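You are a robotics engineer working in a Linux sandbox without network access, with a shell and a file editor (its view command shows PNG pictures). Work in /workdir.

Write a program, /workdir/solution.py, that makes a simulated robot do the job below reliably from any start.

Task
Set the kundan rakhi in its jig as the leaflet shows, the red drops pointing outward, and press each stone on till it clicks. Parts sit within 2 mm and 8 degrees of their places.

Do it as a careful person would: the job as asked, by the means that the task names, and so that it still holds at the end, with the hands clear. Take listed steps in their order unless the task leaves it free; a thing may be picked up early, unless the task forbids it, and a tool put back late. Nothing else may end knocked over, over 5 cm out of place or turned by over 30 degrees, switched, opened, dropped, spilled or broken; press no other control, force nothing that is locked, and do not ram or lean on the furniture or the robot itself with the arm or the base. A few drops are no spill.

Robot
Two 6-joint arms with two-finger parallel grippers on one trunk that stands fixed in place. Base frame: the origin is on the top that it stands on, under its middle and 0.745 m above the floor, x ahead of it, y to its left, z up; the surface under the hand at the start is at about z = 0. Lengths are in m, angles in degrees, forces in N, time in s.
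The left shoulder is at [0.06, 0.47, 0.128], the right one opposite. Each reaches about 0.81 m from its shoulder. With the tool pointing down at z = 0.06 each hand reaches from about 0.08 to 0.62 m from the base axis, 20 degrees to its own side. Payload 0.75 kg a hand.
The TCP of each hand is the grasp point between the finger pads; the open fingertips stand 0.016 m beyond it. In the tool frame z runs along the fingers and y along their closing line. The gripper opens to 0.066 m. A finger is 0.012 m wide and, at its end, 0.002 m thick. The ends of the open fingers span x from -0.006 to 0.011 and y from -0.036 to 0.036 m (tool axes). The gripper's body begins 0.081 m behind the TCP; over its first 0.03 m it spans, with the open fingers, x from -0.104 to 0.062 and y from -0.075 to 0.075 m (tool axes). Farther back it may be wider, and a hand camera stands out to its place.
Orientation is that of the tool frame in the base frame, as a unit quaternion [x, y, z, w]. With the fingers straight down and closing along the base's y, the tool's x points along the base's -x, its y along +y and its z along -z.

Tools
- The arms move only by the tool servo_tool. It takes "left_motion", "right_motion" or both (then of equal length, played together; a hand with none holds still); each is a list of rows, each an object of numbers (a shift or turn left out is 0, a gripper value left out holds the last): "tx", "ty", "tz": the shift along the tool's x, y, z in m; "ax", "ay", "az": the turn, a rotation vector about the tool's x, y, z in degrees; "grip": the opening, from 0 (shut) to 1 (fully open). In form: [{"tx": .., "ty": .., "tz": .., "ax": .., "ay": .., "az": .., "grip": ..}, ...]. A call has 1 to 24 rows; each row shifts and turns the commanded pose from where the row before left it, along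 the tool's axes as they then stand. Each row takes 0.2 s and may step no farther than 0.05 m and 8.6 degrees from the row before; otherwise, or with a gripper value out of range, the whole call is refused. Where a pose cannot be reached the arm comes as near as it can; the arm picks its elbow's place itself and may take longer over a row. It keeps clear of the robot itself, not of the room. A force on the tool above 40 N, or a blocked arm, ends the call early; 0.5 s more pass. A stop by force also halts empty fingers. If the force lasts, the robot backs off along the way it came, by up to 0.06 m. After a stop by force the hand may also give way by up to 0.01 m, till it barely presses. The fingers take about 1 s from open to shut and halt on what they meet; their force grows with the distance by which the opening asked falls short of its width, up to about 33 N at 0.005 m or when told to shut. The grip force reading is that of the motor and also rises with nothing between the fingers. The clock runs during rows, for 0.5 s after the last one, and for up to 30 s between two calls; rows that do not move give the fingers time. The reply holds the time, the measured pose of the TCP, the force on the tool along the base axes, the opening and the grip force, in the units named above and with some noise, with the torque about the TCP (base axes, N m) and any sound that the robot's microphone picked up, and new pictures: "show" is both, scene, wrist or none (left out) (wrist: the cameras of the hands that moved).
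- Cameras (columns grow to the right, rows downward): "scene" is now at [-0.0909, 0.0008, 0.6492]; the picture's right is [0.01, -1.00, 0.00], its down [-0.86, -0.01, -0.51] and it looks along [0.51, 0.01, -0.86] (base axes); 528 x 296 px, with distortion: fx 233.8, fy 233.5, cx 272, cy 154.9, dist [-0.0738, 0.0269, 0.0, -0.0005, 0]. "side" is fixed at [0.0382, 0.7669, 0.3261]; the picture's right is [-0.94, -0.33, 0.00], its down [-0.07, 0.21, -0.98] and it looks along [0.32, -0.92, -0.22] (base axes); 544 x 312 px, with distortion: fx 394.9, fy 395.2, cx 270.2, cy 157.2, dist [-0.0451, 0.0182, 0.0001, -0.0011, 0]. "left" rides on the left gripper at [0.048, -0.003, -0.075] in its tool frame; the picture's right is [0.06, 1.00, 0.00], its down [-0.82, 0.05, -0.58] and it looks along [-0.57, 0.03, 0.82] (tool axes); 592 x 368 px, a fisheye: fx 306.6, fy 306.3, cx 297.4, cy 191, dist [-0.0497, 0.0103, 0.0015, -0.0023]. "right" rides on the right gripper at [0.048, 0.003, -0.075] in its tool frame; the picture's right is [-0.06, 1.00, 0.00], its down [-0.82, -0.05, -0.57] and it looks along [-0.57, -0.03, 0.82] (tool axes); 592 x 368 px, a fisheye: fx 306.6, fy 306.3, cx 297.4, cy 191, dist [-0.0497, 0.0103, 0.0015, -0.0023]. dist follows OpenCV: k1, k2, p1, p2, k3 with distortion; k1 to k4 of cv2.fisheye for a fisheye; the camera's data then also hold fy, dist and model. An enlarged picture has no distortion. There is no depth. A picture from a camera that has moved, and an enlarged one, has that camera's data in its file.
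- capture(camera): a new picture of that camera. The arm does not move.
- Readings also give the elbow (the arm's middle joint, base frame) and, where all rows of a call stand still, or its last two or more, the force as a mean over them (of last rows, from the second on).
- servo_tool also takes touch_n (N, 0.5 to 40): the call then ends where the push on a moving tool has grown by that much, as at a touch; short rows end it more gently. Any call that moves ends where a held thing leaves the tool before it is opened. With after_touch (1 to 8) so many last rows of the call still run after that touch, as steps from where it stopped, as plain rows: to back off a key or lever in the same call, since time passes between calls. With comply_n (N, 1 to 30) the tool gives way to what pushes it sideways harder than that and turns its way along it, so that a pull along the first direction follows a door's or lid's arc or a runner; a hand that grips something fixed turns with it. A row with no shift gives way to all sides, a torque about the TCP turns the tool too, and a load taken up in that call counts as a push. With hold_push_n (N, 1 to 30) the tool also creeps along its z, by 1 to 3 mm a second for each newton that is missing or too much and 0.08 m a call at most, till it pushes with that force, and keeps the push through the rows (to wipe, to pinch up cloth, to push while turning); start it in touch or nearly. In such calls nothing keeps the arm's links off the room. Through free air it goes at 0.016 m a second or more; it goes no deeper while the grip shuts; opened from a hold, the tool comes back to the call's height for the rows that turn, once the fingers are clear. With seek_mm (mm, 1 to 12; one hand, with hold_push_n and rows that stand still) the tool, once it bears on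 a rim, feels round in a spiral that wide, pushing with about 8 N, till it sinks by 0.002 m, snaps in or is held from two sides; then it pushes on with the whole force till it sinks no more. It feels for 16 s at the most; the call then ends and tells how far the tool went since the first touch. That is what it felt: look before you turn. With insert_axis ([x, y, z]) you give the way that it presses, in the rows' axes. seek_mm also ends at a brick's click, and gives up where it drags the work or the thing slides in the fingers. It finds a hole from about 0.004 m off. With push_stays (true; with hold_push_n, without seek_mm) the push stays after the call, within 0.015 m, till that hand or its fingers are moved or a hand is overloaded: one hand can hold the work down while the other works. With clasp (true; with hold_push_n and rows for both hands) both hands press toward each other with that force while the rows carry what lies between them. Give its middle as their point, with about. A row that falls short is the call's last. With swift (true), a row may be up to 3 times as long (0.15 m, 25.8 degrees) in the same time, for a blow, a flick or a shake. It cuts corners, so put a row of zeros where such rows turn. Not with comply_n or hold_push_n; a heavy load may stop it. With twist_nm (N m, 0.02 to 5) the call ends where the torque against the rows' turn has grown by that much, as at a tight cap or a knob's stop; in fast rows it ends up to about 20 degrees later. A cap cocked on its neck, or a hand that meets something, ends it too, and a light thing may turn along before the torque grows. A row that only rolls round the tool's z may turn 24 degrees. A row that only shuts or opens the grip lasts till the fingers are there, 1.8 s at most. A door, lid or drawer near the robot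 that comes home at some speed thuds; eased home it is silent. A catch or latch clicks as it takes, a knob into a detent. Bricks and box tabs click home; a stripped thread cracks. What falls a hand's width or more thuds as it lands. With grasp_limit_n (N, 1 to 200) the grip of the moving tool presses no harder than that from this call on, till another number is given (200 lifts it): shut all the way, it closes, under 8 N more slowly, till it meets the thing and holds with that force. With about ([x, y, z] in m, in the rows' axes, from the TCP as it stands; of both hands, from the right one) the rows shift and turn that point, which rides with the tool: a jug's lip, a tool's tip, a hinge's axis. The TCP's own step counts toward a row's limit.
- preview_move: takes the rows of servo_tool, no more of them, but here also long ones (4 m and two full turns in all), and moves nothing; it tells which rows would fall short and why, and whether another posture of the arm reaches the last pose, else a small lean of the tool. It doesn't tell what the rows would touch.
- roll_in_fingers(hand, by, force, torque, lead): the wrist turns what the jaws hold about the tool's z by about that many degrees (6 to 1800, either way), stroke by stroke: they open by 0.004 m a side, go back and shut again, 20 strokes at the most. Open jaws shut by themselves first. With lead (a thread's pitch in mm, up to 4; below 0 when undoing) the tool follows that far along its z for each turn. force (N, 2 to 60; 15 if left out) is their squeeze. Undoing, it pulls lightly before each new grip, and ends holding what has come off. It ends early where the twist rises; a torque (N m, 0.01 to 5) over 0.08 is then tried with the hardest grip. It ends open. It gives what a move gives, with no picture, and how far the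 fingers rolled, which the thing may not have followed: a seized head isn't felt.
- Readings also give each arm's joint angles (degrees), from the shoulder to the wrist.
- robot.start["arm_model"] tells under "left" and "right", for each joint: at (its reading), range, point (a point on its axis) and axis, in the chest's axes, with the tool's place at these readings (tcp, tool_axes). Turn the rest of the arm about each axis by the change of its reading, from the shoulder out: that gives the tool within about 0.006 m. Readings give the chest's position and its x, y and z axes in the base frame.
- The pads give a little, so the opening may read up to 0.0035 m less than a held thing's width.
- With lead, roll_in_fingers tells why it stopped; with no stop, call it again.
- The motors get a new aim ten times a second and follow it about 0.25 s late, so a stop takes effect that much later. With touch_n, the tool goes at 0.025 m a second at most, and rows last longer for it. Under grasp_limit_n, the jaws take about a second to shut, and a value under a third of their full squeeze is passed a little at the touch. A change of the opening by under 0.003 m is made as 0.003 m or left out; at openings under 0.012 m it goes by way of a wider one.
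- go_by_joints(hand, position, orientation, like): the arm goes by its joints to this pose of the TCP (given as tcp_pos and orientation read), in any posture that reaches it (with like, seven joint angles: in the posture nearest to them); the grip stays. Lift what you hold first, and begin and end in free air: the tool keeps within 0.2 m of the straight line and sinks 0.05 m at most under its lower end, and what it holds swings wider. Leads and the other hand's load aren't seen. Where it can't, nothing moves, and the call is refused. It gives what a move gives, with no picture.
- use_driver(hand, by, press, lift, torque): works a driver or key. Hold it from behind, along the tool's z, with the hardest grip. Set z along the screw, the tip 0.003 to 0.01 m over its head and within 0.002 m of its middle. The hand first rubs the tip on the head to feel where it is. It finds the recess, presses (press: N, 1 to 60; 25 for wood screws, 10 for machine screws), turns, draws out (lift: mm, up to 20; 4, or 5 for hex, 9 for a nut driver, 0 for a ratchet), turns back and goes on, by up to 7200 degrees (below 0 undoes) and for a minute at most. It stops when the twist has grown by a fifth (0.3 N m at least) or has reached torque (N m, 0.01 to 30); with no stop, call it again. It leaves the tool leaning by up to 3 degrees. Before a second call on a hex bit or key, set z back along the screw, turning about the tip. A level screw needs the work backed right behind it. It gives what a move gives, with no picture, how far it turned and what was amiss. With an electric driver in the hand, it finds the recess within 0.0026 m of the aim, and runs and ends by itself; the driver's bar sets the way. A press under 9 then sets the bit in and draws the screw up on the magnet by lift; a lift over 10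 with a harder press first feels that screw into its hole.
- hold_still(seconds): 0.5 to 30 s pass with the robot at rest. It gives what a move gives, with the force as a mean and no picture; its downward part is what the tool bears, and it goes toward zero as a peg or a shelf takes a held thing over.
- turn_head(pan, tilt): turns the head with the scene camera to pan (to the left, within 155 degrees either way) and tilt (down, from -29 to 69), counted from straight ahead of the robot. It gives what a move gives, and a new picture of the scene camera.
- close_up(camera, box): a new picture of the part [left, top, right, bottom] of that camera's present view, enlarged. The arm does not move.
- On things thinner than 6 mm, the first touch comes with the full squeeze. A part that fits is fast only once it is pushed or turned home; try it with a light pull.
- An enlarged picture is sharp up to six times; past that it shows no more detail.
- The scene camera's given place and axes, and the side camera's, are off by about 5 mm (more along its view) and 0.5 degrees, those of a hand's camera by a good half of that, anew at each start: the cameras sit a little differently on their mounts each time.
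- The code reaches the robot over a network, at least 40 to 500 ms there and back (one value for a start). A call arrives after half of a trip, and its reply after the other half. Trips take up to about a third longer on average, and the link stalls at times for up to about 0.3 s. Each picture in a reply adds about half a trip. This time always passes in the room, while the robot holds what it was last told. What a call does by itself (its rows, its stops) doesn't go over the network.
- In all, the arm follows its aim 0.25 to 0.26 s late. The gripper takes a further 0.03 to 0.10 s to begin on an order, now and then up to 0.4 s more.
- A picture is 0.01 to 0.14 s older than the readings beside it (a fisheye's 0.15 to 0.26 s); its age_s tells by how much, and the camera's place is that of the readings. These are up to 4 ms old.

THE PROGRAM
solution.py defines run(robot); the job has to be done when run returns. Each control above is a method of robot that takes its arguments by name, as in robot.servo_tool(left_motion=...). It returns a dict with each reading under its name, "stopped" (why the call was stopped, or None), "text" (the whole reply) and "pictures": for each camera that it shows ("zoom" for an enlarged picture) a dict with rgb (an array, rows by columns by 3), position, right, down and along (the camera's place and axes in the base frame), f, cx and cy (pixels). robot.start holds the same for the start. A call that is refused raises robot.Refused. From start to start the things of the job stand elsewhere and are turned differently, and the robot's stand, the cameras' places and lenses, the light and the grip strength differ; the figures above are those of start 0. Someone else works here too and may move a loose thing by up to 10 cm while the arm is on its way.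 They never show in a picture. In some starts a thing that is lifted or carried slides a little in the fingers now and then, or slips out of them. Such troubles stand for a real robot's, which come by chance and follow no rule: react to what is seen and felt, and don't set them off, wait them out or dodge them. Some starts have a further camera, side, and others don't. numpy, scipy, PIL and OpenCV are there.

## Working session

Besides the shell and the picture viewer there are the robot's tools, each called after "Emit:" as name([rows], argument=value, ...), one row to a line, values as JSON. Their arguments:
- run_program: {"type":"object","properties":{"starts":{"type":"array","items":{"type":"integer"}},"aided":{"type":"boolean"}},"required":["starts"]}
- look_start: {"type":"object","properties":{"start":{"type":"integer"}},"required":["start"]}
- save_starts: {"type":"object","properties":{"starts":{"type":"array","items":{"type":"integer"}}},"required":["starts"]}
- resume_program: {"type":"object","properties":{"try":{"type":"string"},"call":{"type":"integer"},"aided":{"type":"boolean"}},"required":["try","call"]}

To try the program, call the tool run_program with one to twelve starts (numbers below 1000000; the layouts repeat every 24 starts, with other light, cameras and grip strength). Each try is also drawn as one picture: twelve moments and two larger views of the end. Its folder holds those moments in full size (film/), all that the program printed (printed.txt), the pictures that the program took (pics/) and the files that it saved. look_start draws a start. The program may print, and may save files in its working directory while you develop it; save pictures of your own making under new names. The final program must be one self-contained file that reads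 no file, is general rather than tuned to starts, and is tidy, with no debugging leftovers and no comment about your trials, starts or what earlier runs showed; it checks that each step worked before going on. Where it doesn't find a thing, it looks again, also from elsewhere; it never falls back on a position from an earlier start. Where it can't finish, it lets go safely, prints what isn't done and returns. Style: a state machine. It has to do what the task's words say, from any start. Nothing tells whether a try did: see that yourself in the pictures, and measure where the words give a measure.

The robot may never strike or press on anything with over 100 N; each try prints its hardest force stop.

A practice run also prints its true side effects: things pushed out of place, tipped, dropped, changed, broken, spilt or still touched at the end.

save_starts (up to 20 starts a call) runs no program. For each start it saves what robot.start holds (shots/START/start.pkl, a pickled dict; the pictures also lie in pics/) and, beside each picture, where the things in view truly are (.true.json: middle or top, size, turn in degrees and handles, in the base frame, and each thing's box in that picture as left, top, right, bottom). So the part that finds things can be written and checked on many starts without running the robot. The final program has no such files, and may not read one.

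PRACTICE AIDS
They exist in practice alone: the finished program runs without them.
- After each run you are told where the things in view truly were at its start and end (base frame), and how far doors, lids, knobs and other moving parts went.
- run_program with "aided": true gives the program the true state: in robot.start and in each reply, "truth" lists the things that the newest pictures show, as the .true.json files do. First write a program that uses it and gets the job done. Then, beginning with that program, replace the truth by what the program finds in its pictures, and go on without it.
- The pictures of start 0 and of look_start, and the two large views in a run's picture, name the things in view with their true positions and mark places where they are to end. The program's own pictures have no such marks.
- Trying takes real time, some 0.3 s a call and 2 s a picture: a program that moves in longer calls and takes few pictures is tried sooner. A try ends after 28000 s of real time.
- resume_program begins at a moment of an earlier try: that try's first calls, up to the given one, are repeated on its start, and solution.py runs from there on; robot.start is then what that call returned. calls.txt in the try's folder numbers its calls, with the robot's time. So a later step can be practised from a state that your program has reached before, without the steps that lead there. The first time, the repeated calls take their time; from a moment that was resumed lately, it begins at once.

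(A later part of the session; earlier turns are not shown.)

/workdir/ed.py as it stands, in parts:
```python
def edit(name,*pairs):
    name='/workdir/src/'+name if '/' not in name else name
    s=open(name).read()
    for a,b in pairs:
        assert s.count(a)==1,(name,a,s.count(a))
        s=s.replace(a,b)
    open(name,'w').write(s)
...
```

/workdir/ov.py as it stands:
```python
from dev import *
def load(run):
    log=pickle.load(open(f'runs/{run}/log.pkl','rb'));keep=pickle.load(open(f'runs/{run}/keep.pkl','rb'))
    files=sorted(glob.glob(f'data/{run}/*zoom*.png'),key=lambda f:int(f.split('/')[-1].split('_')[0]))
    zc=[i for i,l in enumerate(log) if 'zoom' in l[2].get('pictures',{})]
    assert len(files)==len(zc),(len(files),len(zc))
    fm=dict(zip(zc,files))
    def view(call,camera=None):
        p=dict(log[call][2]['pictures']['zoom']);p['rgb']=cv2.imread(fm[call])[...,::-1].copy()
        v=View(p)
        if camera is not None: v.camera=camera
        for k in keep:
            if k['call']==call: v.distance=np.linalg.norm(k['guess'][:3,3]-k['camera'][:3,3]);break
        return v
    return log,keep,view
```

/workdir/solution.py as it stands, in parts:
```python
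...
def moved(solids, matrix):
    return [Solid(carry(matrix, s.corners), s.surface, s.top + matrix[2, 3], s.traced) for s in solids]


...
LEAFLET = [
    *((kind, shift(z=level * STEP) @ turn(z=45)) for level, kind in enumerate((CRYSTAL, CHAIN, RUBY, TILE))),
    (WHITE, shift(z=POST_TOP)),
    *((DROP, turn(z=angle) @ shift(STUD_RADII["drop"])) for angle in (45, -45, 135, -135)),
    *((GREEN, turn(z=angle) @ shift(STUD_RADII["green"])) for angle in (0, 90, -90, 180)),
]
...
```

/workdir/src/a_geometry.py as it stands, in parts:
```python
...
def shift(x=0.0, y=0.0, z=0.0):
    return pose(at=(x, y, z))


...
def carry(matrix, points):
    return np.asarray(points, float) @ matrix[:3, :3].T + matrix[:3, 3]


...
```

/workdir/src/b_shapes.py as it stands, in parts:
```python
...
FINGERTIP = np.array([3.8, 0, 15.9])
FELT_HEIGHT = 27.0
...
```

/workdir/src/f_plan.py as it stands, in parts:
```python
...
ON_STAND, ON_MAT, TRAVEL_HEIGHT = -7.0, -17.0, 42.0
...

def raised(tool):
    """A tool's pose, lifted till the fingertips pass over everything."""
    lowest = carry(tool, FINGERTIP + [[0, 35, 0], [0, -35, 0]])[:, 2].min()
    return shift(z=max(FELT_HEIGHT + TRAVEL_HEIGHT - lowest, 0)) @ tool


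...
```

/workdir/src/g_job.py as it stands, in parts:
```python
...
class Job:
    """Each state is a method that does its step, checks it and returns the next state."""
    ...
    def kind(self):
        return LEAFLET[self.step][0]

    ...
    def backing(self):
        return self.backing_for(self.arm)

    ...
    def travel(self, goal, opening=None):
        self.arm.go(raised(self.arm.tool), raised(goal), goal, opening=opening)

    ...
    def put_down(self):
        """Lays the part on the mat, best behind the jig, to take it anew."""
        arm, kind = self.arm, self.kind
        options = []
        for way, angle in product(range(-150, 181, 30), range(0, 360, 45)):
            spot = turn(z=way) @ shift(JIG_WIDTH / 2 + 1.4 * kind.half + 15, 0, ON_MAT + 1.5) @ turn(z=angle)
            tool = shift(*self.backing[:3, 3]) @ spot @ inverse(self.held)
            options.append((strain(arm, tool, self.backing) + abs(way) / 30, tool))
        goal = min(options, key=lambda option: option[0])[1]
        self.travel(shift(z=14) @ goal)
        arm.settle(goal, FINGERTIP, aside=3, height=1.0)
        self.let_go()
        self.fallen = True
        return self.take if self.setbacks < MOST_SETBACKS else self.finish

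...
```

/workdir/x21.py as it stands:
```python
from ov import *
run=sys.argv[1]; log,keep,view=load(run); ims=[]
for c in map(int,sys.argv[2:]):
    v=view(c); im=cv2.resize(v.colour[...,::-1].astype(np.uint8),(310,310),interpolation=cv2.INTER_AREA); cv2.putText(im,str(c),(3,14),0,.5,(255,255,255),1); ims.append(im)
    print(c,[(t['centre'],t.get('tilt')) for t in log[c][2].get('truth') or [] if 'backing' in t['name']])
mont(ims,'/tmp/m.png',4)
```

View /workdir/runs/048_start4/film.png

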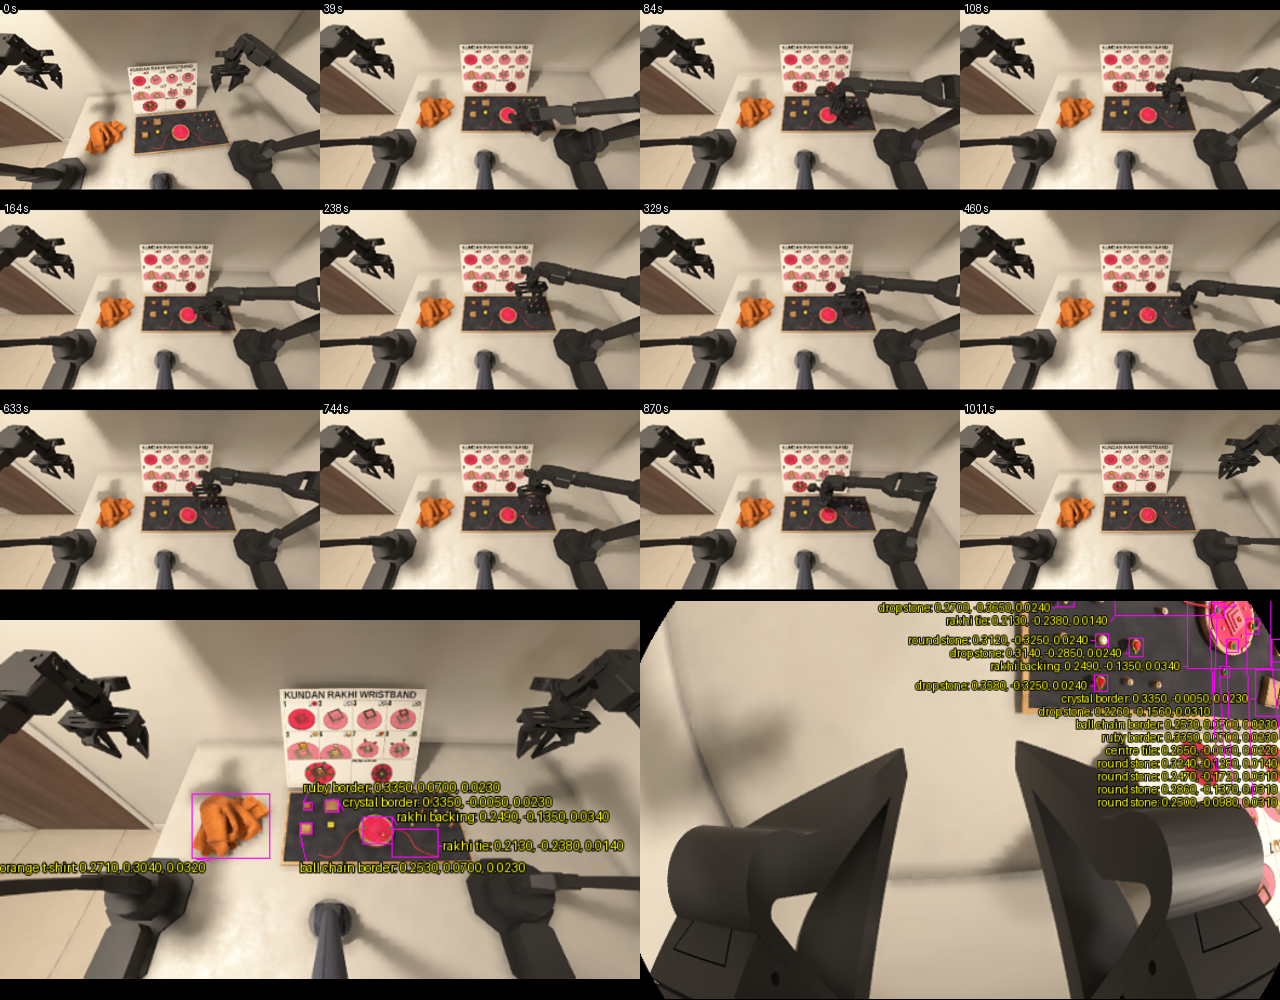

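```bash
cd /workdir && cat show2.py | head -30; cat show.py; cat rec.py; cat src/d_arm.py
```

```text
import sys,re
for run in sys.argv[1:]:
    print('\n==',run,end=''); t=''
    for l in open(f'runs/{run}/notes.txt'):
        if 'TRUTH' in l: T=re.findall(r"\('(\w)\w+', \[(\S+), (\S+), \S+\], (\d+)\)",l); t='/'.join(x[3] for x in T)
        elif 'stroke' in l: print(f' s{t}',end='')
        elif 'SETBACK' in l:
            m=l.split('SETBACK')[1].strip()
            print('\n'+l.split()[0]+' drop' if m=='dropped' else f' {l.split()[0]} {m[-22:]}]',end='')
        elif ' fallen ' in l: print(f" take{t}({l.split('cost')[1].split()[0]})",end='')
        elif ' release ' in l: print(' OK',end='')
import sys,re
# compact: one line per roll / take / setback with the truth before it
for run in sys.argv[1:]:
    print('==',run); truth=''; out=[]
    for l in open(f'runs/{run}/notes.txt'):
        if 'TRUTH' in l: truth=' '.join(f"{a}({float(x)*1000:.0f},{float(y)*1000:.0f}){t}" for a,x,y,t in re.findall(r"\('(\w)\w+', \[(\S+), (\S+), \S+\], (\d+)\)",l))
        elif 'stroke' in l: print('   ',l.split()[0],'stroke',l.split('stroke')[1].strip(),'|',truth); truth=''
        elif 'SETBACK' in l: print(l.split()[0],l.split('SETBACK')[1].strip()[:60],'|',truth); truth=''
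        elif 'fallen' in l: print('   ',l.split()[0],'take',l.split('lean')[1].strip(),'|',truth); truth=''


import pickle, os, sys, types
np.set_printoptions(precision=2, suppress=True, linewidth=200)
RESUME = None
STOP_AT = 99
class Done(BaseException): pass
class _P(pickle.Pickler):
    def persistent_id(s, o):
        if isinstance(o, Rec): return 'robot'
        if isinstance(o, type) and globals().get(o.__name__) is o and o.__name__ in ('Arm', 'Chain', 'Patch', 'Solid', 'Kind', 'Calibration'): return o.__name__
class Rec:
    def __init__(s, robot):
        s._r = robot; s.start = robot.start; s.Refused = robot.Refused; s.note = None; s.base = 0
        if RESUME: s.start = pickle.load(open(f'/workdir/runs/{RESUME[0]}/log.pkl', 'rb'))[0][2]; s.base = RESUME[1]
        s.log = [('start', {}, s.start, None)]; s.out = open('notes.txt', 'w'); s.now = robot.start.get('t', 0); s.keep = []; s.states = []
    def __getattr__(s, n):
        f = getattr(s._r, n)
        def g(**kw):
            r = f(**kw); d = dict(r)
            d['pictures'] = {c: {k: v for k, v in p.items() if k != 'rgb'} for c, p in r.get('pictures', {}).items()}
            s.log.append((n, kw, d, s.note)); s.now = r.get('t', s.now); return r
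        return g
    def say(s, *a):
        print('[%d %.0fs]' % (s.base + len(s.log) - 1, s.now), *a, file=s.out, flush=True)
    def mark(s, job, state):
        import io
        if job.step >= STOP_AT: raise Done
        s.say(state.__name__, job.step, job.kind.name if job.step < 13 else '')
        lens = [a.__dict__.pop('lens') for a in job.arms]
        b = io.BytesIO(); _P(b).dump(job.__dict__); s.states.append((s.base + len(s.log) - 1, state.__name__, b.getvalue()))
        for a, l in zip(job.arms, lens): a.lens = l
    def resume(s, job):
        import io
        if not RESUME: return None
        st = [x for x in pickle.load(open(f'/workdir/runs/{RESUME[0]}/states.pkl', 'rb')) if x[0] == RESUME[1]]
        st = [x for x in st if x[1] == RESUME[2]] or st
        u = type('U', (pickle.Unpickler,), dict(persistent_load=lambda _, n: s if n == 'robot' else globals()[n]))
        fresh = job.arms
        job.__dict__.update(u(io.BytesIO(st[0][2])).load())
        for a, f in zip(job.arms, fresh): a.__dict__ = {**f.__dict__, **a.__dict__}
        return getattr(job, RESUME[2])
    def sighted(s, job, view, guess, fit):
        f = sys._getframe(2); names = []
        while f.f_code.co_name != 'run': names.append(f.f_code.co_name); f = f.f_back
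        tag = '/'.join(n.replace('sight_', '') for n in names[::-1] if n != 'sight_part')
        s.say('  ', tag, deg(vector_of(inverse(guess) @ fit.pose)), round(fit.support, 2), fit.edges)
        a = job.arm
        s.keep.append(dict(tag=tag, call=len(s.log) - 1, side=a.side, camera=view.camera, tool=a.tool, width=a.width, guess=guess, pose=fit.pose, support=fit.support, edges=fit.edges, kind=job.kind.name if job.step < 13 else None, backing=job.backing, step=job.step, held=job.held))
    def save(s):
        pickle.dump(s.log, open('log.pkl', 'wb')); pickle.dump(s.keep, open('keep.pkl', 'wb')); pickle.dump(s.states, open('states.pkl', 'wb'))
def deg(v): return np.r_[v[:3], np.degrees(v[3:])]


# ----------------------------------------------------------------------- arms

FULL_OPENING = 66.0
WRIST_TO_TCP = 200.0
LONGEST_STRETCH = 600.0
FRICTION_BAND = np.array([0.2, 0.85, 0.5, 0.2, 0.2, 0.15]) * DEGREE
COMPLIANCE = 1 / np.array([43e3, 200e3, 180e3, 10.4e3, 37.1e3, 10.4e3])     # radians per N mm
FREE_PUSH = 3.5     # N that friction alone shows on the way down
TOUCH_PUSH = 2.5    # N more that tell of a touch
LIGHT_PUSH = 4.0


class Setback(Exception):
    """A step did not go as it should."""


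def rows_for(change):
    """The rows of servo_tool that add up to a change of pose, in a straight line."""
    ahead, twist = np.split(vector_of(change), 2)
    count = int(max(np.linalg.norm(ahead) / 45, np.linalg.norm(twist) / (8 * DEGREE))) + 1
    steps = [motion(np.r_[0, 0, 0, -twist * k / count])[:3, :3] @ ahead for k in range(count)]
    return [dict(zip(("tx", "ty", "tz", "ax", "ay", "az"), (np.r_[step / 1000, twist / DEGREE] / count).tolist()))
            for step in steps]


class Chain:
    """The kinematics of one arm."""

    def __init__(self, model, chest):
        self.used = [k for k, axis in enumerate(model["axis"]) if any(axis)]
        self.rest = np.array(model["at"])[self.used] * DEGREE
        self.points = (np.array(model["point"])[self.used] + chest) * 1000
        axes = np.array(model["axis"])[self.used]
        self.axes = axes / np.linalg.norm(axes, axis=1, keepdims=True)
        self.limits = np.array(model["range"])[self.used] * DEGREE
        self.home = pose(Rotation.from_matrix(np.array(model["tool_axes"]).T).as_matrix(),
                         (np.array(model["tcp"]) + chest) * 1000)
        self.shoulder = self.points[1]

    def forward(self, joints):
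        """The tool's pose, and its motion about the base's origin for each joint."""
        link, axes, points = np.eye(4), [], []
        for axis, point, angle in zip(self.axes, self.points, joints - self.rest):
            axes.append(link[:3, :3] @ axis)
            points.append(link[:3, :3] @ point + link[:3, 3])
            rotation = cv2.Rodrigues(axis * angle)[0]
            link = link @ pose(rotation, point - rotation @ point)
        return link @ self.home, np.c_[np.cross(points, axes), axes].T

    def tool(self, joints):
        return self.forward(joints)[0]

    def stretch(self, tool):
        return np.linalg.norm(carry(tool, (0, 0, -WRIST_TO_TCP)) - self.shoulder)

    def solve(self, goal, joints=None):
        """The joint angles for a tool pose, or None."""
        if joints is None:
            toward = goal[:2, 3] - self.shoulder[:2]
            joints = np.array([np.arctan2(toward[1], toward[0]) * self.axes[0, 2], 0.4, 1.3, 0, 1.4, 0])
            joints[5] = heading(inverse(self.tool(joints)) @ goal) * DEGREE * np.sign(
                self.axes[5] @ self.home[:3, 2])
        for _ in range(40):
            tool, jacobian = self.forward(joints)
            miss = vector_of(inverse(tool) @ goal)
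            if abs(miss).max() < 1e-5:
                return np.r_[joints[:5], wrapped(joints[5], 2 * np.pi)]
            step = np.linalg.lstsq(adjoint(inverse(tool)) @ jacobian, miss, rcond=None)[0]
            joints = joints + step * min(1, 0.4 / abs(step).max())
        return None


class Arm:
    """One arm with its gripper and camera. Poses are true ones: the readings, less their errors."""

    def __init__(self, robot, side):
        self.robot, self.side = robot, side
        self.chain = Chain(robot.start["arm_model"][side], np.array(robot.start["chest position"]))
        self.lens = robot.start["pictures"][side]
        self.take(robot.start)
        self.given_mount = inverse(self.chain.tool(self.joints)) @ camera_pose(self.lens)
        self.mount = self.given_mount
        self.offsets = np.zeros(6)
        self.aim = self.chain.tool(self.joints)
        self.sag = np.array([0, -0.45, 0, 0, 0, 0]) * DEGREE
        self.clicked = False

    def take(self, reply):
        read = pose(Rotation.from_quat(reply[self.side + "_orientation"]).as_matrix(),
                    np.array(reply[self.side + "_tcp_pos"]) * 1000)
        rounded = np.array(reply[self.side + "_joint angles"])[self.chain.used] * DEGREE
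        exact = self.chain.solve(read, rounded)
        self.joints = rounded if exact is None else exact
        self.width = reply[self.side + "_width"] * 1000
        self.push = reply[self.side + "_wrist_force"][2]

    @property
    def tool(self):
        return self.chain.tool(self.joints + self.offsets)

    def fingers(self):
        return moved(finger_shape(self.width), self.tool)

    def joints_for(self, goal, stretch=591.0, margin=8.0):
        """The readings at which the tool has a pose, or None if it is out of reach."""
        joints = self.chain.solve(goal) if self.chain.stretch(goal) <= stretch else None
        if joints is None:
            return None
        joints = wrapped(joints - self.offsets, 2 * np.pi)
        low, high = self.chain.limits.T
        return joints if ((joints > low + margin * DEGREE) & (joints < high - margin * DEGREE)).all() else None

    def near(self, goal, joints=None):
        """The readings for a pose close to given ones."""
        joints = self.joints if joints is None else joints
        exact = self.chain.solve(goal, joints + self.offsets)
        if exact is None:
            raise Setback("out of reach")
        return joints + wrapped(exact - self.offsets - joints, 2 * np.pi)

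    def outward(self, goal):
        way = np.r_[goal[:2, 3] - self.chain.shoulder[:2], 0]
        return way / np.linalg.norm(way)

    def drawn_in(self, goal):
        """A pose, shifted toward the shoulder if it is too far."""
        return shift(*-1.1 * max(self.chain.stretch(goal) - LONGEST_STRETCH, 0) * self.outward(goal)) @ goal

    def play(self, rows):
        reply = self.robot.servo_tool(**{self.side + "_motion": rows})
        self.take(reply)
        self.clicked |= any(sound in str(reply.get("heard")) for sound in ("snap", "click"))
        if reply.get("heard"): self.robot.say("  heard", reply["heard"])  #D
        if "leant" in reply["text"]: self.robot.say("  LEANT")  #D
        if reply["stopped"]:
            self.aim = self.chain.tool(self.joints)
            raise Setback(reply["stopped"])
        if "out of reach" in reply["text"]:
            self.aim = self.chain.tool(self.joints + self.sag)
            raise Setback("the arm fell short")

    def send(self, aims, opening=None, rest=1):
        """Plays a path of the motors' aims, given as joint angles."""
        poses = [self.aim, *map(self.chain.tool, aims)]
        rows = [row for before, after in zip(poses, poses[1:]) for row in rows_for(inverse(before) @ after)]
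        rows += [{"tx": 0.0} for _ in range(rest)]
        if opening is not None:
            rows[0]["grip"] = float(np.clip(opening / FULL_OPENING, 0, 1))
        for first in range(0, len(rows), 24):
            self.play(rows[first:first + 24])
        self.aim = poses[-1]

    def grip(self, opening):
        self.send([], opening, rest=4)

    def follow(self, path, opening=None):
        """Moves through free air along joint readings, aiming past each joint's friction and sag."""
        aims, lead = [], self.sag + 1
        for before, after in zip([self.joints, *path], path):
            last, lead = lead, self.sag + FRICTION_BAND * np.clip((after - before) / (0.05 * DEGREE), -1, 1)
            if abs(lead - last)[1:3].max() > FRICTION_BAND[2]:
                aims.append(before + lead)
            aims.append(after + lead)
        self.send(aims, opening)
        slid = abs(after - before) > 0.1 * DEGREE
        self.sag = np.clip(self.sag + 0.6 * slid * np.clip(after - self.joints, -DEGREE, DEGREE),
                           -2 * DEGREE, 2 * DEGREE)

    def go(self, *goals, opening=None):
        """Moves in straight lines, turning the wrist the way its joints allow."""
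        path = [self.joints]
        for goal in map(self.drawn_in, goals):
            start, end = path[-1], self.joints_for(goal, LONGEST_STRETCH + 2, margin=0)
            if end is None:
                raise Setback("out of reach")
            here = self.chain.tool(start + self.offsets)[:3, 3]
            count = int(max(np.linalg.norm(goal[:3, 3] - here) / 35, abs(end - start).max() / (7 * DEGREE))) + 1
            for share in np.arange(1, count + 1) / count:
                between = start + (end - start) * share
                turned = self.chain.tool(between + self.offsets)[:3, :3]
                path.append(self.near(self.drawn_in(pose(turned, here + (goal[:3, 3] - here) * share)), between))
        self.follow(path[1:], opening)

    def gap(self, goal, point):
        """How far a point of the tool lies from where it is at a pose."""
        return carry(self.tool, point) - carry(goal, point)

    def creep(self, goal, point, aside, height, steps=6, stride=6.0):
        """Sinks a point of the tool to where it is at a pose, or till it touches; tells if it got there."""
        touching = max(self.push, FREE_PUSH) + TOUCH_PUSH
        for step in range(steps + 1):
            gap = self.gap(goal, point)
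            if stride < 6: self.robot.say("     creep", gap, self.push)  #D
            if np.hypot(*gap[:2]) < aside and abs(gap[2]) < height:
                return True
            aim = self.chain.solve(shift(*-0.65 * np.r_[gap[:2], min(gap[2], stride)]) @ self.aim, self.joints)
            if step == steps or gap[2] < -height or aim is None or self.push > touching:
                return False
            self.send([aim], rest=0)

    def settle(self, goal, point, aside, height, cramped=False):
        """As creep, from free air. Friction makes a joint that turns back lag widely,
        so where there is room the tool comes down at a slant and creeps on the same way."""
        slant = carry(turn(z=45), (0.5 if cramped else 2.1) * self.outward(goal)) + [0, 0, 6]
        for slack in (1, 1.3, 1.6, 2, 2.5, 3, 3.5):
            self.follow([self.near(self.drawn_in(shift(*slant * share) @ goal)) for share in (2.7, 1.6, 1)])
            first = self.gap(goal, point) - slant  #D
            if self.push > FREE_PUSH + 2 * TOUCH_PUSH and self.gap(goal, point)[2] > 3:
                raise Setback("something is in the hand's way")
            if self.creep(goal, point, aside * slack, height * slack):
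                self.robot.say("  settled", slack, first, self.gap(goal, point), round(self.chain.stretch(goal)))  #D
                return
        raise Setback("the hand does not get to its place")

    def push_till_click(self, point, most, opening=None):
        """Pushes down at a point of the tool, harder and harder, and then eases off. After a click the
        fingers open under a light push: under more they would strike down, under none they might lift the work."""
        tool, motions = self.chain.forward(self.joints + self.offsets)
        down = np.array([0, 0, -1.0])
        give = COMPLIANCE * (motions.T @ np.r_[down, np.cross(carry(tool, point), down)])
        friction = FRICTION_BAND * np.sign(give) * [0, 1, 1, 0, 0, 0]
        start = self.joints + self.sag
        for force in range(1, most + 2, 3):
            if self.clicked or self.push > most - 3:
                break
            self.send([start + friction + give * force])
            self.robot.say("     push", force, carry(self.tool, point) - carry(tool, point), self.push)  #D
            if self.clicked and force > LIGHT_PUSH:
                self.send([start + friction + give * LIGHT_PUSH], rest=0)
                self.robot.say("     light", carry(self.tool, point) - carry(tool, point), self.push)  #D
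        self.send([start + 0.6 * friction], opening if self.clicked else None)
        self.robot.say("     eased", carry(self.tool, point) - carry(tool, point), self.push)  #D

    def look(self, point, radius):
        """An enlarged picture of what lies within a radius of a point."""
        camera = self.tool @ self.mount
        reply = self.robot.close_up(camera=self.side, box=box_around(self.lens, camera, point, radius))
        view = View(reply["pictures"]["zoom"], np.linalg.norm(point - camera[:3, 3]))
        exact = self.chain.solve(view.camera @ inverse(self.given_mount), self.joints)
        if exact is not None:
            self.joints = exact
        view.camera = self.tool @ self.mount
        return view


class Calibration:
    """Finds an arm's zero errors, its camera's mount and the backing's place from all sightings."""

    SIGMAS = np.r_[10, 10, 10, 1e-5, 1e-5, 1.0, [3 * DEGREE] * 6, [4] * 3, [0.35 * DEGREE] * 3]

    def __init__(self, arm, backing):
        self.arm, self.backing, self.first = arm, backing, backing
        self.sightings = []

    def add(self, view, fit, of_fingers=False):
        slack = spread(0.1, 0.3) if of_fingers else spread(0.2, 0.15)
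        weight = fit.information @ np.linalg.inv(np.eye(6) + slack @ fit.information)
        self.sightings.append((None if of_fingers else self.arm.joints, inverse(view.camera) @ fit.pose, weight))
        for _ in range(3):
            self.improve()

    def improve(self):
        arm = self.arm
        state = np.r_[vector_of(inverse(self.first) @ self.backing), arm.offsets,
                      vector_of(inverse(arm.given_mount) @ arm.mount)]
        normal, gradient = np.diag(self.SIGMAS ** -2), state / self.SIGMAS ** 2
        for joints, seen, weight in self.sightings:
            jacobian = np.zeros((6, 18))
            jacobian[:, 12:] = adjoint(inverse(seen))
            if joints is None:
                miss = vector_of(arm.mount @ seen)
            else:
                tool, motions = arm.chain.forward(joints + arm.offsets)
                miss = vector_of(inverse(self.backing) @ tool @ arm.mount @ seen)
                jacobian[:, :12] = np.c_[-np.eye(6), adjoint(inverse(self.backing)) @ motions]
            trust = weight / (1 + miss @ weight @ miss / 50)
            normal += jacobian.T @ trust @ jacobian
            gradient += jacobian.T @ trust @ miss
        step = -np.linalg.solve(normal, gradient)
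        self.backing = self.backing @ motion(step[:6])
        arm.offsets = arm.offsets + step[6:12]
        arm.mount = arm.mount @ motion(step[12:])
```

```bash
cd /workdir && awk -F'[][ ]' '$2>=415 && $2<=500' runs/048_start4/notes.txt | cut -c1-170 | head -90
```

```text
[416 752s]    take/correct_part [-0.45  0.05  0.19 -0.46 -0.14  0.56] 0.84 230
[420 758s]   settled 1 [-0.64 -1.04 -0.7 ] [-0.01  0.2   0.26] 328
[421 758s]    take/correct_part [ 0.11 -0.13 -0.03 -0.68 -0.09 -0.48] 0.81 220
[422 760s]    width -1.4 sunk 0.8
[422 760s] bring 12 green stone
[425 766s]    bring/bring/held [ 2.17  1.76  1.01  1.82 -0.22 27.02] 0.36 85
[426 766s]    bring/bring/held [  1.23   1.16   4.79   4.14  -2.46 -17.93] 0.4 67
[428 769s]    bring/bring/held [-0.43 -0.23  1.31  1.31 -0.07 -0.05] 0.42 98
[429 769s]    bring/bring/backing [-0.44 -1.47  1.04 -0.31  0.24  0.81] 0.92 152
[432 774s]   settled 1 [-1.38 -0.01 -0.85] [-0.37 -0.05  0.32] 407
[433 774s]    bring/bring/held [ 0.1   0.03  0.05  0.81  0.32 -0.17] 0.41 97
[433 774s]    hover [-0.53 -0.7   6.85  0.41  0.17 -0.15]
[433 774s] press 12 green stone
[433 774s]      creep [-0.25 -0.08  5.86] 3.7
[434 776s]      creep [ 0.56 -0.27  5.  ] 3.4
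[435 777s]      creep [0.9  0.32 3.3 ] 4.8
[436 778s]      creep [0.82 0.35 2.8 ] 7.5
[436 778s]    lowered [-0.13  0.4   3.8   0.46  0.27 -0.22] 7.5
[436 778s] SETBACK the green stone does not get down to its stud
[436 778s] recover 12 green stone
[436 778s] bring 12 green stone
[439 781s]    bring/bring/held [-0.1   0.09 -0.32 -0.36  0.13  0.06] 0.44 97
[440 781s]    bring/bring/backing [ 0.08 -0.08 -0.3  -0.32  0.22  0.14] 0.93 129
[443 786s]   settled 1 [-0.93 -1.01 -1.48] [-0.22  0.22  0.22] 409
[444 786s]    bring/bring/held [ 0.03  0.08 -0.31  0.33  0.34  0.15] 0.4 96
[444 786s]    hover [-0.95 -0.63  6.56 -0.06  0.49 -0.12]
[444 786s] press 12 green stone
[444 786s]      creep [-0.19  0.27  5.56] 4.0
[445 787s]      creep [0.07 0.17 4.52] 4.4
[446 788s]      creep [0.07 0.26 4.12] 6.8
[446 788s]    lowered [-0.78 -0.43  5.12 -0.17  0.63 -0.16] 6.8
[446 788s] SETBACK the green stone does not get down to its stud
[446 788s] recover 12 green stone
[446 788s] bring 12 green stone
[449 791s]    bring/bring/held [-0.03  0.17 -0.5  -0.51 -0.07  0.18] 0.44 97
[450 791s]    bring/bring/backing [ 0.17  0.14 -0.06 -0.24  0.15  0.07] 0.93 108
[453 796s]   settled 1 [ 0.14 -1.28 -1.25] [-0.04  0.45  0.33] 408
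[454 796s]    bring/bring/held [-0.24  0.   -0.41  0.22  0.72  0.12] 0.4 95
[454 796s]    hover [-1.48 -0.63  6.57 -0.    0.54  0.21]
[454 796s] press 12 green stone
[454 796s]      creep [-0.25  0.64  5.57] 3.5
[455 798s]      creep [-0.38  0.25  4.73] 4.1
[456 799s]      creep [-0.26  0.44  4.23] 8.1
[456 799s]    lowered [-1.35 -0.76  5.23  0.01  0.57  0.21] 8.1
[456 799s] SETBACK the green stone does not get down to its stud
[456 799s] recover 12 green stone
[456 799s] bring 12 green stone
[459 802s]    bring/bring/held [-0.15  0.09 -0.2  -0.19  0.07  0.19] 0.43 98
[460 802s]    bring/bring/backing [-0.08  0.07  0.01 -0.2   0.16  0.14] 0.97 101
[463 807s]   settled 1 [ 0.15 -1.87 -1.39] [-0.02  0.37  0.39] 408
[464 807s]    bring/bring/held [ 0.17  0.1  -0.09  0.28  0.22 -0.16] 0.41 97
[464 807s]    hover [-0.98 -0.54  6.87  0.22  0.27  0.  ]
[464 807s] press 12 green stone
[464 807s]      creep [0.16 0.33 5.87] 4.5
[465 808s]      creep [-0.07  0.61  4.86] 5.9
[466 809s]      creep [0.07 0.68 4.06] 11.6
[466 809s]    lowered [-1.3  -0.36  5.06  0.29  0.46 -0.1 ] 11.6
[466 809s] SETBACK the green stone does not get down to its stud
[466 809s] recover 12 green stone
[466 809s] put_down 12 green stone
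[481 835s] SETBACK the hand does not get to its place
[481 835s] recover 12 green stone
[481 835s] put_down 12 green stone
[496 858s] SETBACK the hand does not get to its place
[496 858s] recover 12 green stone
[496 858s] put_down 12 green stone
```

```bash
cd /workdir && sed -n 136,292p src/g_job.py
```

```text
        """The part's pose close to a guess, or None. A picture tells distance poorly, so the guess has a say."""
        view, fit = self.sight(self.kind.shape, guess, self.kind.radius, uncertainty, reach, **search)
        ray = guess[:3, 3] - view.camera[:3, 3]
        nearer = ray * (ray @ (guess - fit.pose)[:3, 3]) / (ray @ ray)
        nearer *= min(0.5, 0.8 / max(np.linalg.norm(nearer), 1e-6))
        return shift(*nearer) @ fit.pose if fit.support > FAIR_SUPPORT else None

    def other_stones(self):
        """The poses of the stones that might be mistaken for the part: those that are set and those still to come."""
        if not self.kind.is_stone:
            return []
        return [*(self.backing @ seat for kind, seat in LEAFLET[:self.step] if kind.is_stone),
                *(self.place_of(patch, self.arm) for patch in self.patches if patch.width < 20 and patch.has_gem)]

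    def look_for_part(self, point, side, distance, clear, reach):
        """A view of a point's surroundings without the other stones, or None if it is out of reach."""
        tool = view_from(self.arm, side, point, self.backing, distance, clear)
        if tool is None:
            return None
        self.travel(tool, FULL_OPENING)
        view = self.arm.look(point, self.kind.radius + reach)
        for stone in self.other_stones():
            view.ignore(carry(stone, self.kind.shape[0].corners))
        return view

    def find_part(self, spot, side):
        """The pose of the part, if it lies near a spot. A look from high up tells where to look closely."""
        arm, kind = self.arm, self.kind
        view = self.look_for_part(spot, side, distance=210, clear=23, reach=SEARCH_REACH)
        places = []
        for trial in fallen_poses(view, kind, spot, SEARCH_REACH, arm.fingers()) if view else []:
            place = view.on_level(view.project(trial[:3, 3]), spot[2])
            if all(np.linalg.norm(place - other) > 12 for other in places):
                places.append(place)
        for place in places[:3]:
            view = self.look_for_part(place, side, distance=150, clear=15, reach=12)
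            fit = view and find_fallen(view, kind, place, arm.fingers(), self.rakhi())
            if fit: self.robot.sighted(self, view, shift(*place), fit)  #D
            if fit and self.is_loose(fit.pose):
                return at_rest(fit.pose)
        return None

    def is_loose(self, found):
        """Whether what was found is none of the other stones. The jig may have been shifted, so it is seen anew."""
        if self.kind.is_stone and np.hypot(*(found - self.backing)[:2, 3]) < 0.7 * JIG_WIDTH:
            self.sight_backing()
        return all(np.hypot(*(found - stone)[:2, 3]) > 7 for stone in self.other_stones())

    def sight_backing(self):
        in_hand = [] if self.held is None else moved(self.kind.shape, self.arm.tool @ self.held)
        for scale in (1, 3):
            view, fit = self.sight(BACKING + self.built(), levelled(self.backing), 50,
                                   spread(1.5, (0.4, 0.4, 2)) * scale ** 2, 5 * scale, in_hand,
                                   headings=np.array([0, -2, 2, -4, 4]) * scale, rises=(0,) if scale == 1 else (0, 3))
            if fit.support > FAIR_SUPPORT:
                self.backings[self.arm], self.misses = fit.pose, 0
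                return view
        self.misses += 1
        raise Setback("the backing is not seen")

    def sight_held(self):
        """Sees how the part lies in the fingers, where a stone may roll; tells if it lay as thought."""
        if not self.is_holding():
            raise Setback(f"the {self.kind.name} has slipped out of the fingers")
        rolls = range(-36, 37, 6) if self.kind.is_stone else (0,)
        for scale in (1, 3):
            thought = self.arm.tool @ self.held
            part = self.sight_part(thought, spread(scale ** 2, (2 * scale ** 2, 2 * scale ** 2, 20)), 3 * scale,
                                   behind=self.rakhi(), headings=rolls)
            if part is not None:
                self.held, off = inverse(self.arm.tool) @ part, inverse(thought) @ part
                return np.linalg.norm(off[:3, 3]) < 1.5 and lean(off) < 4 and abs(
                    wrapped(heading(off), self.kind.period)) < 4
        raise Setback(f"the {self.kind.name} is not seen in the fingers")

    def sight_seated(self):
        """How far the part is from its seat, aside and turned, if it lies flat at its level."""
        self.sight_backing()
        part = self.sight_part(self.backing @ self.seat, spread((2, 2, 0.15), (0.3, 0.3, 20)), 4, around=self.rakhi(),
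                               headings=range(-36, 37, 6) if self.kind.is_stone else (-8, -4, 0, 4, 8))
        if part is None:
            return np.inf, np.inf
        self.part = levelled(part)
        aside, _, turned = self.off_seat(part)
        self.robot.say("   SEATED", np.array([aside, turned]))  #D
        return aside, turned

    def shows_in_place(self, view, step):
        """Whether a view of the finished rakhi shows the part of a step in its place."""
        kind, seat = LEAFLET[step]
        others = [solid for other, place in LEAFLET if place is not seat for solid in moved(other.shape, place)]
        fit = find_shape(view, kind.shape, self.backing @ seat, spread((2, 2, 0.15), (0.3, 0.3, 10)), 3,
                         around=moved(BACKING + others, self.backing) + self.arm.fingers())
        off = inverse(self.backing @ seat) @ fit.pose
        self.robot.say("   review", kind.name, deg(vector_of(off)), round(fit.support, 2), fit.edges)  #D
        return (fit.support > FAINT_SUPPORT and np.hypot(*off[:2, 3]) < 2
                and (kind in (WHITE, GREEN) or abs(heading(off)) < 8))

    def scene_view(self, box):
        return View(self.robot.close_up(camera="scene", box=box)["pictures"]["zoom"])

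    # The states.

    def survey(self):
        """Finds the jig and what lies around it with the head camera."""
        for arm in self.arms:
            park(arm)
        for pan, tilt in np.roll(HEAD_TURNS, -(self.setbacks // 3), 0).tolist():
            lens = self.robot.turn_head(pan=pan, tilt=tilt)["pictures"]["scene"]
            whole = self.scene_view([0, 0, *lens["rgb"].shape[1::-1]])
            jig = jig_among(patches_on([whole], (300, 0, CHART_HEIGHT), 600, 3))
            if jig is None:
                continue
            views = [self.scene_view(box_around(lens, camera_pose(lens), jig.middle + [x, y, 0], 115))
                     for x, y in product((-60, 110), (-150, 150))]
            self.patches = patches_on(views, jig.middle, 350, 1)
            jig = jig_among(self.patches) or jig
            under_way = self.held is not None or self.placed
            if self.jig is not None and np.linalg.norm(jig.middle - self.jig) > 8:
                self.backings = {self.arm: shift(*jig.middle - self.jig) @ self.backing} if under_way else {}
                self.stands = []
            self.jig = jig.middle
            self.stands = self.stands or [patch for patch in self.patches if patch is not jig]
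            self.robot.say("  jig", self.jig, len(self.patches))  #D
            return self.recover if under_way else self.choose
        raise Setback("the jig is not seen")

    def choose(self):
        """Picks the part for the leaflet's next step, and the arm and grasp for it. What has failed counts as worse."""
        if self.step == len(LEAFLET):
            return self.review
        kind, seat = LEAFLET[self.step]
        doubts = [patch.doubt(2 * kind.half, kind.surface) + 5 * patch.count_near(self.picks, 20)
                  for patch in self.patches]
        options, change_of_arm = [], 2 - 3 * len(self.picks)
        for doubt, patch in sorted(zip(doubts, self.patches), key=lambda pair: pair[0]):
            if doubt > (options[0][1] + 3 if options else MOST_DOUBT):
                break
            for arm in self.arms:
                cost, grasp = best_grasp(arm, kind, self.place_of(patch, arm), seat, self.backing_for(arm), self.failed)
                if grasp is not None:
                    options.append((cost + change_of_arm * (arm is not self.arm), doubt, arm, patch, grasp))
        if not options:
            raise Setback(f"no {kind.name} is seen within reach")
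        cost, doubt, arm, patch, grasp = min(options, key=lambda option: option[0])  #D
        self.robot.say("  plan", arm.side, round(cost, 1), round(doubt, 1), patch.middle, "tilt", round(180 - lean(grasp)))  #D
        *_, arm, patch, self.grasp = min(options, key=lambda option: option[0])
        if self.arm not in (None, arm):
            park(self.arm)
        self.arm = arm
        if arm not in self.backings:
            return self.calibrate
        self.patches.remove(patch)
        self.picks.append(patch)
        self.part, self.seat, self.fallen = self.place_of(patch, arm), seat, False
        return self.locate
```

```bash
cd /workdir && awk -F'[][ ]' '$2>=393 && $2<=415' runs/048_start4/notes.txt | cut -c1-190 | head -40; python3 x21.py 048_start4 416 421 425 428 429 464
```

```text
[393 707s] SETBACK dropped
[393 707s] recover 12 green stone
[397 714s] search 12 green stone
[401 722s]    logged/search [ 0.47  1.53 -8.22 -0.1   0.21  7.56] 0.75 138
[401 722s] TRUTH [('roun', [0.257, -0.224, 0.014], 0)]
[401 722s] take 12 green stone
[401 722s]    fallen [ 14.16 -88.9  -15.26   0.02   0.09  10.92] lean 0 cost 0.1 clearance [-0.22  3.78] tilt 0
[401 722s] nudge 12 green stone
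[403 729s]    nudge/correct_part [-0.25 -0.09  0.37 -0.67 -0.04 -6.83] 0.8 217
[408 736s]   settled 1 [-0.35 -1.04 -0.56] [ 0.33 -0.22  0.52] 342
[409 738s]    stroke [1.27 1.05 2.42] lean 0 tilt 0
[409 738s] recover 12 green stone
[410 740s] search 12 green stone
[414 748s]    logged/search [ 2.02 -0.79 -8.51 -0.29  0.46 -3.79] 0.75 138
[414 748s] TRUTH [('roun', [0.246, -0.226, 0.014], 0)]
[414 748s] take 12 green stone
[414 748s]    fallen [  2.63 -91.6  -15.53   0.01   0.09  -0.43] lean 0 cost 0.1 clearance [4.49 4.49] tilt 0
416 [([0.248, -0.135, 0.034], 0)]
421 [([0.248, -0.135, 0.034], 0)]
425 [([0.248, -0.136, 0.034], 0)]
428 [([0.248, -0.136, 0.034], 0)]
429 [([0.248, -0.136, 0.034], 0)]
464 [([0.248, -0.136, 0.034], 0)]
```

View /tmp/m.png

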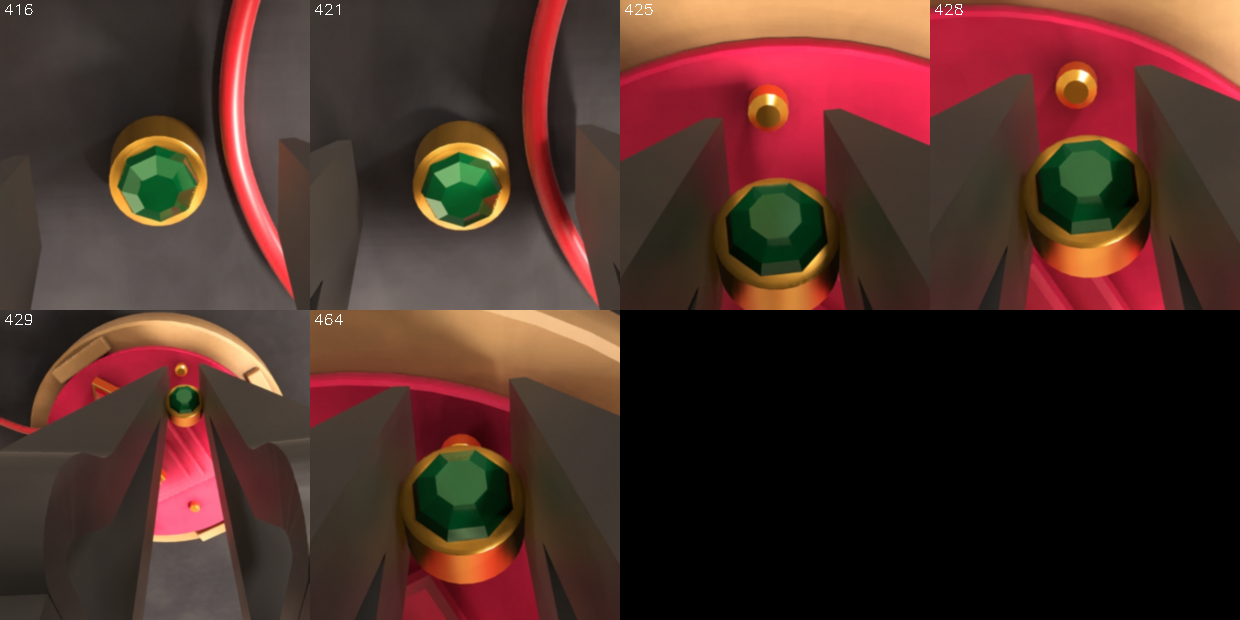

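```bash
cd /workdir && cat > /tmp/e.py <<'E'
from ed import *
edit('f_plan',('''def raised(tool):
    """A tool's pose, lifted till the fingertips pass over everything."""
    lowest = carry(tool, FINGERTIP + [[0, 35, 0], [0, -35, 0]])[:, 2].min()
    return shift(z=max(FELT_HEIGHT + TRAVEL_HEIGHT - lowest, 0)) @ tool
''','''def raised(tool, height=FELT_HEIGHT + TRAVEL_HEIGHT, span=(0, 35, 0)):
    """A tool's pose, lifted till the fingertips pass over a height: by default, over everything."""
    lowest = carry(tool, [FINGERTIP + span, FINGERTIP - span])[:, 2].min()
    return shift(z=max(height - lowest, 0)) @ tool
'''))
edit('g_job',('''        goal = min(options, key=lambda option: option[0])[1]
        self.travel(shift(z=14) @ goal)
''','''        _, tool = min(options, key=lambda option: option[0])
        goal = raised(tool, self.backing[2, 3] + ON_MAT + 1.5, span=(5, 0, 0))
        self.travel(shift(z=14) @ goal)
'''))
E
cat ed.py; grep -n "def carry" -A4 src/a_geometry.py; grep -n "^FINGERTIP" src/*.py
```

```text
def edit(name,*pairs):
    name='/workdir/src/'+name if '/' not in name else name
    s=open(name).read()
    for a,b in pairs:
        assert s.count(a)==1,(name,a,s.count(a))
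        s=s.replace(a,b)
    open(name,'w').write(s)
def between(name,a,b,new):
    name='/workdir/src/'+name if '/' not in name else name
    s=open(name).read();assert s.count(a)==1,(a,s.count(a));i=s.index(a);j=s.index(b,i)
    open(name,'w').write(s[:i]+new+s[j:])
49:def carry(matrix, points):
50-    return np.asarray(points, float) @ matrix[:3, :3].T + matrix[:3, 3]
51-
52-
53-def adjoint(matrix):
src/b_shapes.py:86:FINGERTIP = np.array([3.8, 0, 15.9])
```

```bash
cd /workdir && sed -i "s/edit('f_plan'/edit('f_plan.py'/; s/edit('g_job'/edit('g_job.py'/" /tmp/e.py && PYTHONPATH=. python3 /tmp/e.py && cat > /tmp/tail.py <<'E'

RESUME = ('048_start4', 466, 'put_down')
def _b(job): return [solid for kind, seat in LEAFLET[8:job.step] for solid in moved(kind.shape, seat)]
Job.built, Job.review = _b, Job.finish
E
cat src/[a-z]_*.py rec.py /tmp/tail.py > solution.py && python3 -m py_compile solution.py && sed -n 464,468p runs/048_start4/calls.txt | cut -c1-120
```

```text
464 807.0 s close_up
465 808.2 s servo_tool
466 809.2 s servo_tool
467 813.3 s servo_tool
468 815.4 s servo_tool
```

Emit:
resume_program(try="048_start4", call=466)

```text
start 4: the program ran to its end; ended at 863 s after 37 calls; force stops 0; side effects: none; picture: runs/049_start4/film.png
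truly, at the start (base frame, m): crystal border middle [0.335, -0.005, 0.023], turned -90.0 degrees; ball chain border middle [0.253, 0.07, 0.023], turned -90.0 degrees; ruby border middle [0.335, 0.07, 0.023], turned -90.0 degrees; centre tile middle [0.265, -0.003, 0.022], turned -90.0 degrees; drop stone middle [0.358, -0.245, 0.024], turned 0.0 degrees; drop stone middle [0.358, -0.325, 0.024], turned 0.0 degrees; drop stone middle [0.314, -0.285, 0.024], turned 0.0 degrees; drop stone middle [0.27, -0.365, 0.024], turned 0.0 degrees; round stone middle [0.355, -0.285, 0.024], turned -90.0 degrees; round stone middle [0.311, -0.365, 0.024], turned -90.0 degrees; round stone middle [0.267, -0.245, 0.024], turned -90.0 degrees; round stone middle [0.267, -0.325, 0.024], turned -90.0 degrees; round stone middle [0.311, -0.325, 0.024], turned -90.0 degrees; rakhi tie middle [0.208, -0.237, 0.014]; rakhi backing middle [0.248, -0.135, 0.034], turned -90.0 degrees; orange t-shirt middle [0.271, 0.304, 0.032], its own corners (two of the hem, then the upper outer ends) [[0.192, 0.3, 0.001], [0.264, 0.308, 0.001], [0.32, 0.206, 0.001], [0.216, 0.381, 0.001]], the middle of its top edge [0.355, 0.282, 0.005], 20% lying open
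truly, at the end (base frame, m): crystal border middle [0.335, -0.005, 0.023], turned -90.0 degrees; ball chain border middle [0.253, 0.07, 0.023], turned -90.0 degrees; ruby border middle [0.335, 0.07, 0.023], turned -90.0 degrees; centre tile middle [0.265, -0.003, 0.022], turned -90.0 degrees; drop stone middle [0.226, -0.157, 0.031], turned -137.0 degrees; drop stone middle [0.358, -0.325, 0.024], turned 0.0 degrees; drop stone middle [0.314, -0.285, 0.024], turned 0.0 degrees; drop stone middle [0.27, -0.365, 0.024], turned 0.0 degrees; round stone middle [0.211, -0.134, 0.031], turned -47.0 degrees; round stone middle [0.247, -0.173, 0.031], turned 132.0 degrees; round stone middle [0.285, -0.137, 0.031], turned 89.0 degrees; round stone middle [0.25, -0.099, 0.031], turned -180.0 degrees; round stone middle [0.311, -0.325, 0.024], turned -90.0 degrees; orange t-shirt middle [0.271, 0.304, 0.032], its own corners (two of the hem, then the upper outer ends) [[0.192, 0.3, 0.001], [0.264, 0.308, 0.001], [0.32, 0.206, 0.001], [0.216, 0.381, 0.001]], the middle of its top edge [0.355, 0.282, 0.005], 20% lying open; rakhi tie middle [0.213, -0.238, 0.014]; rakhi backing middle [0.248, -0.136, 0.034], turned -92.0 degrees
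```

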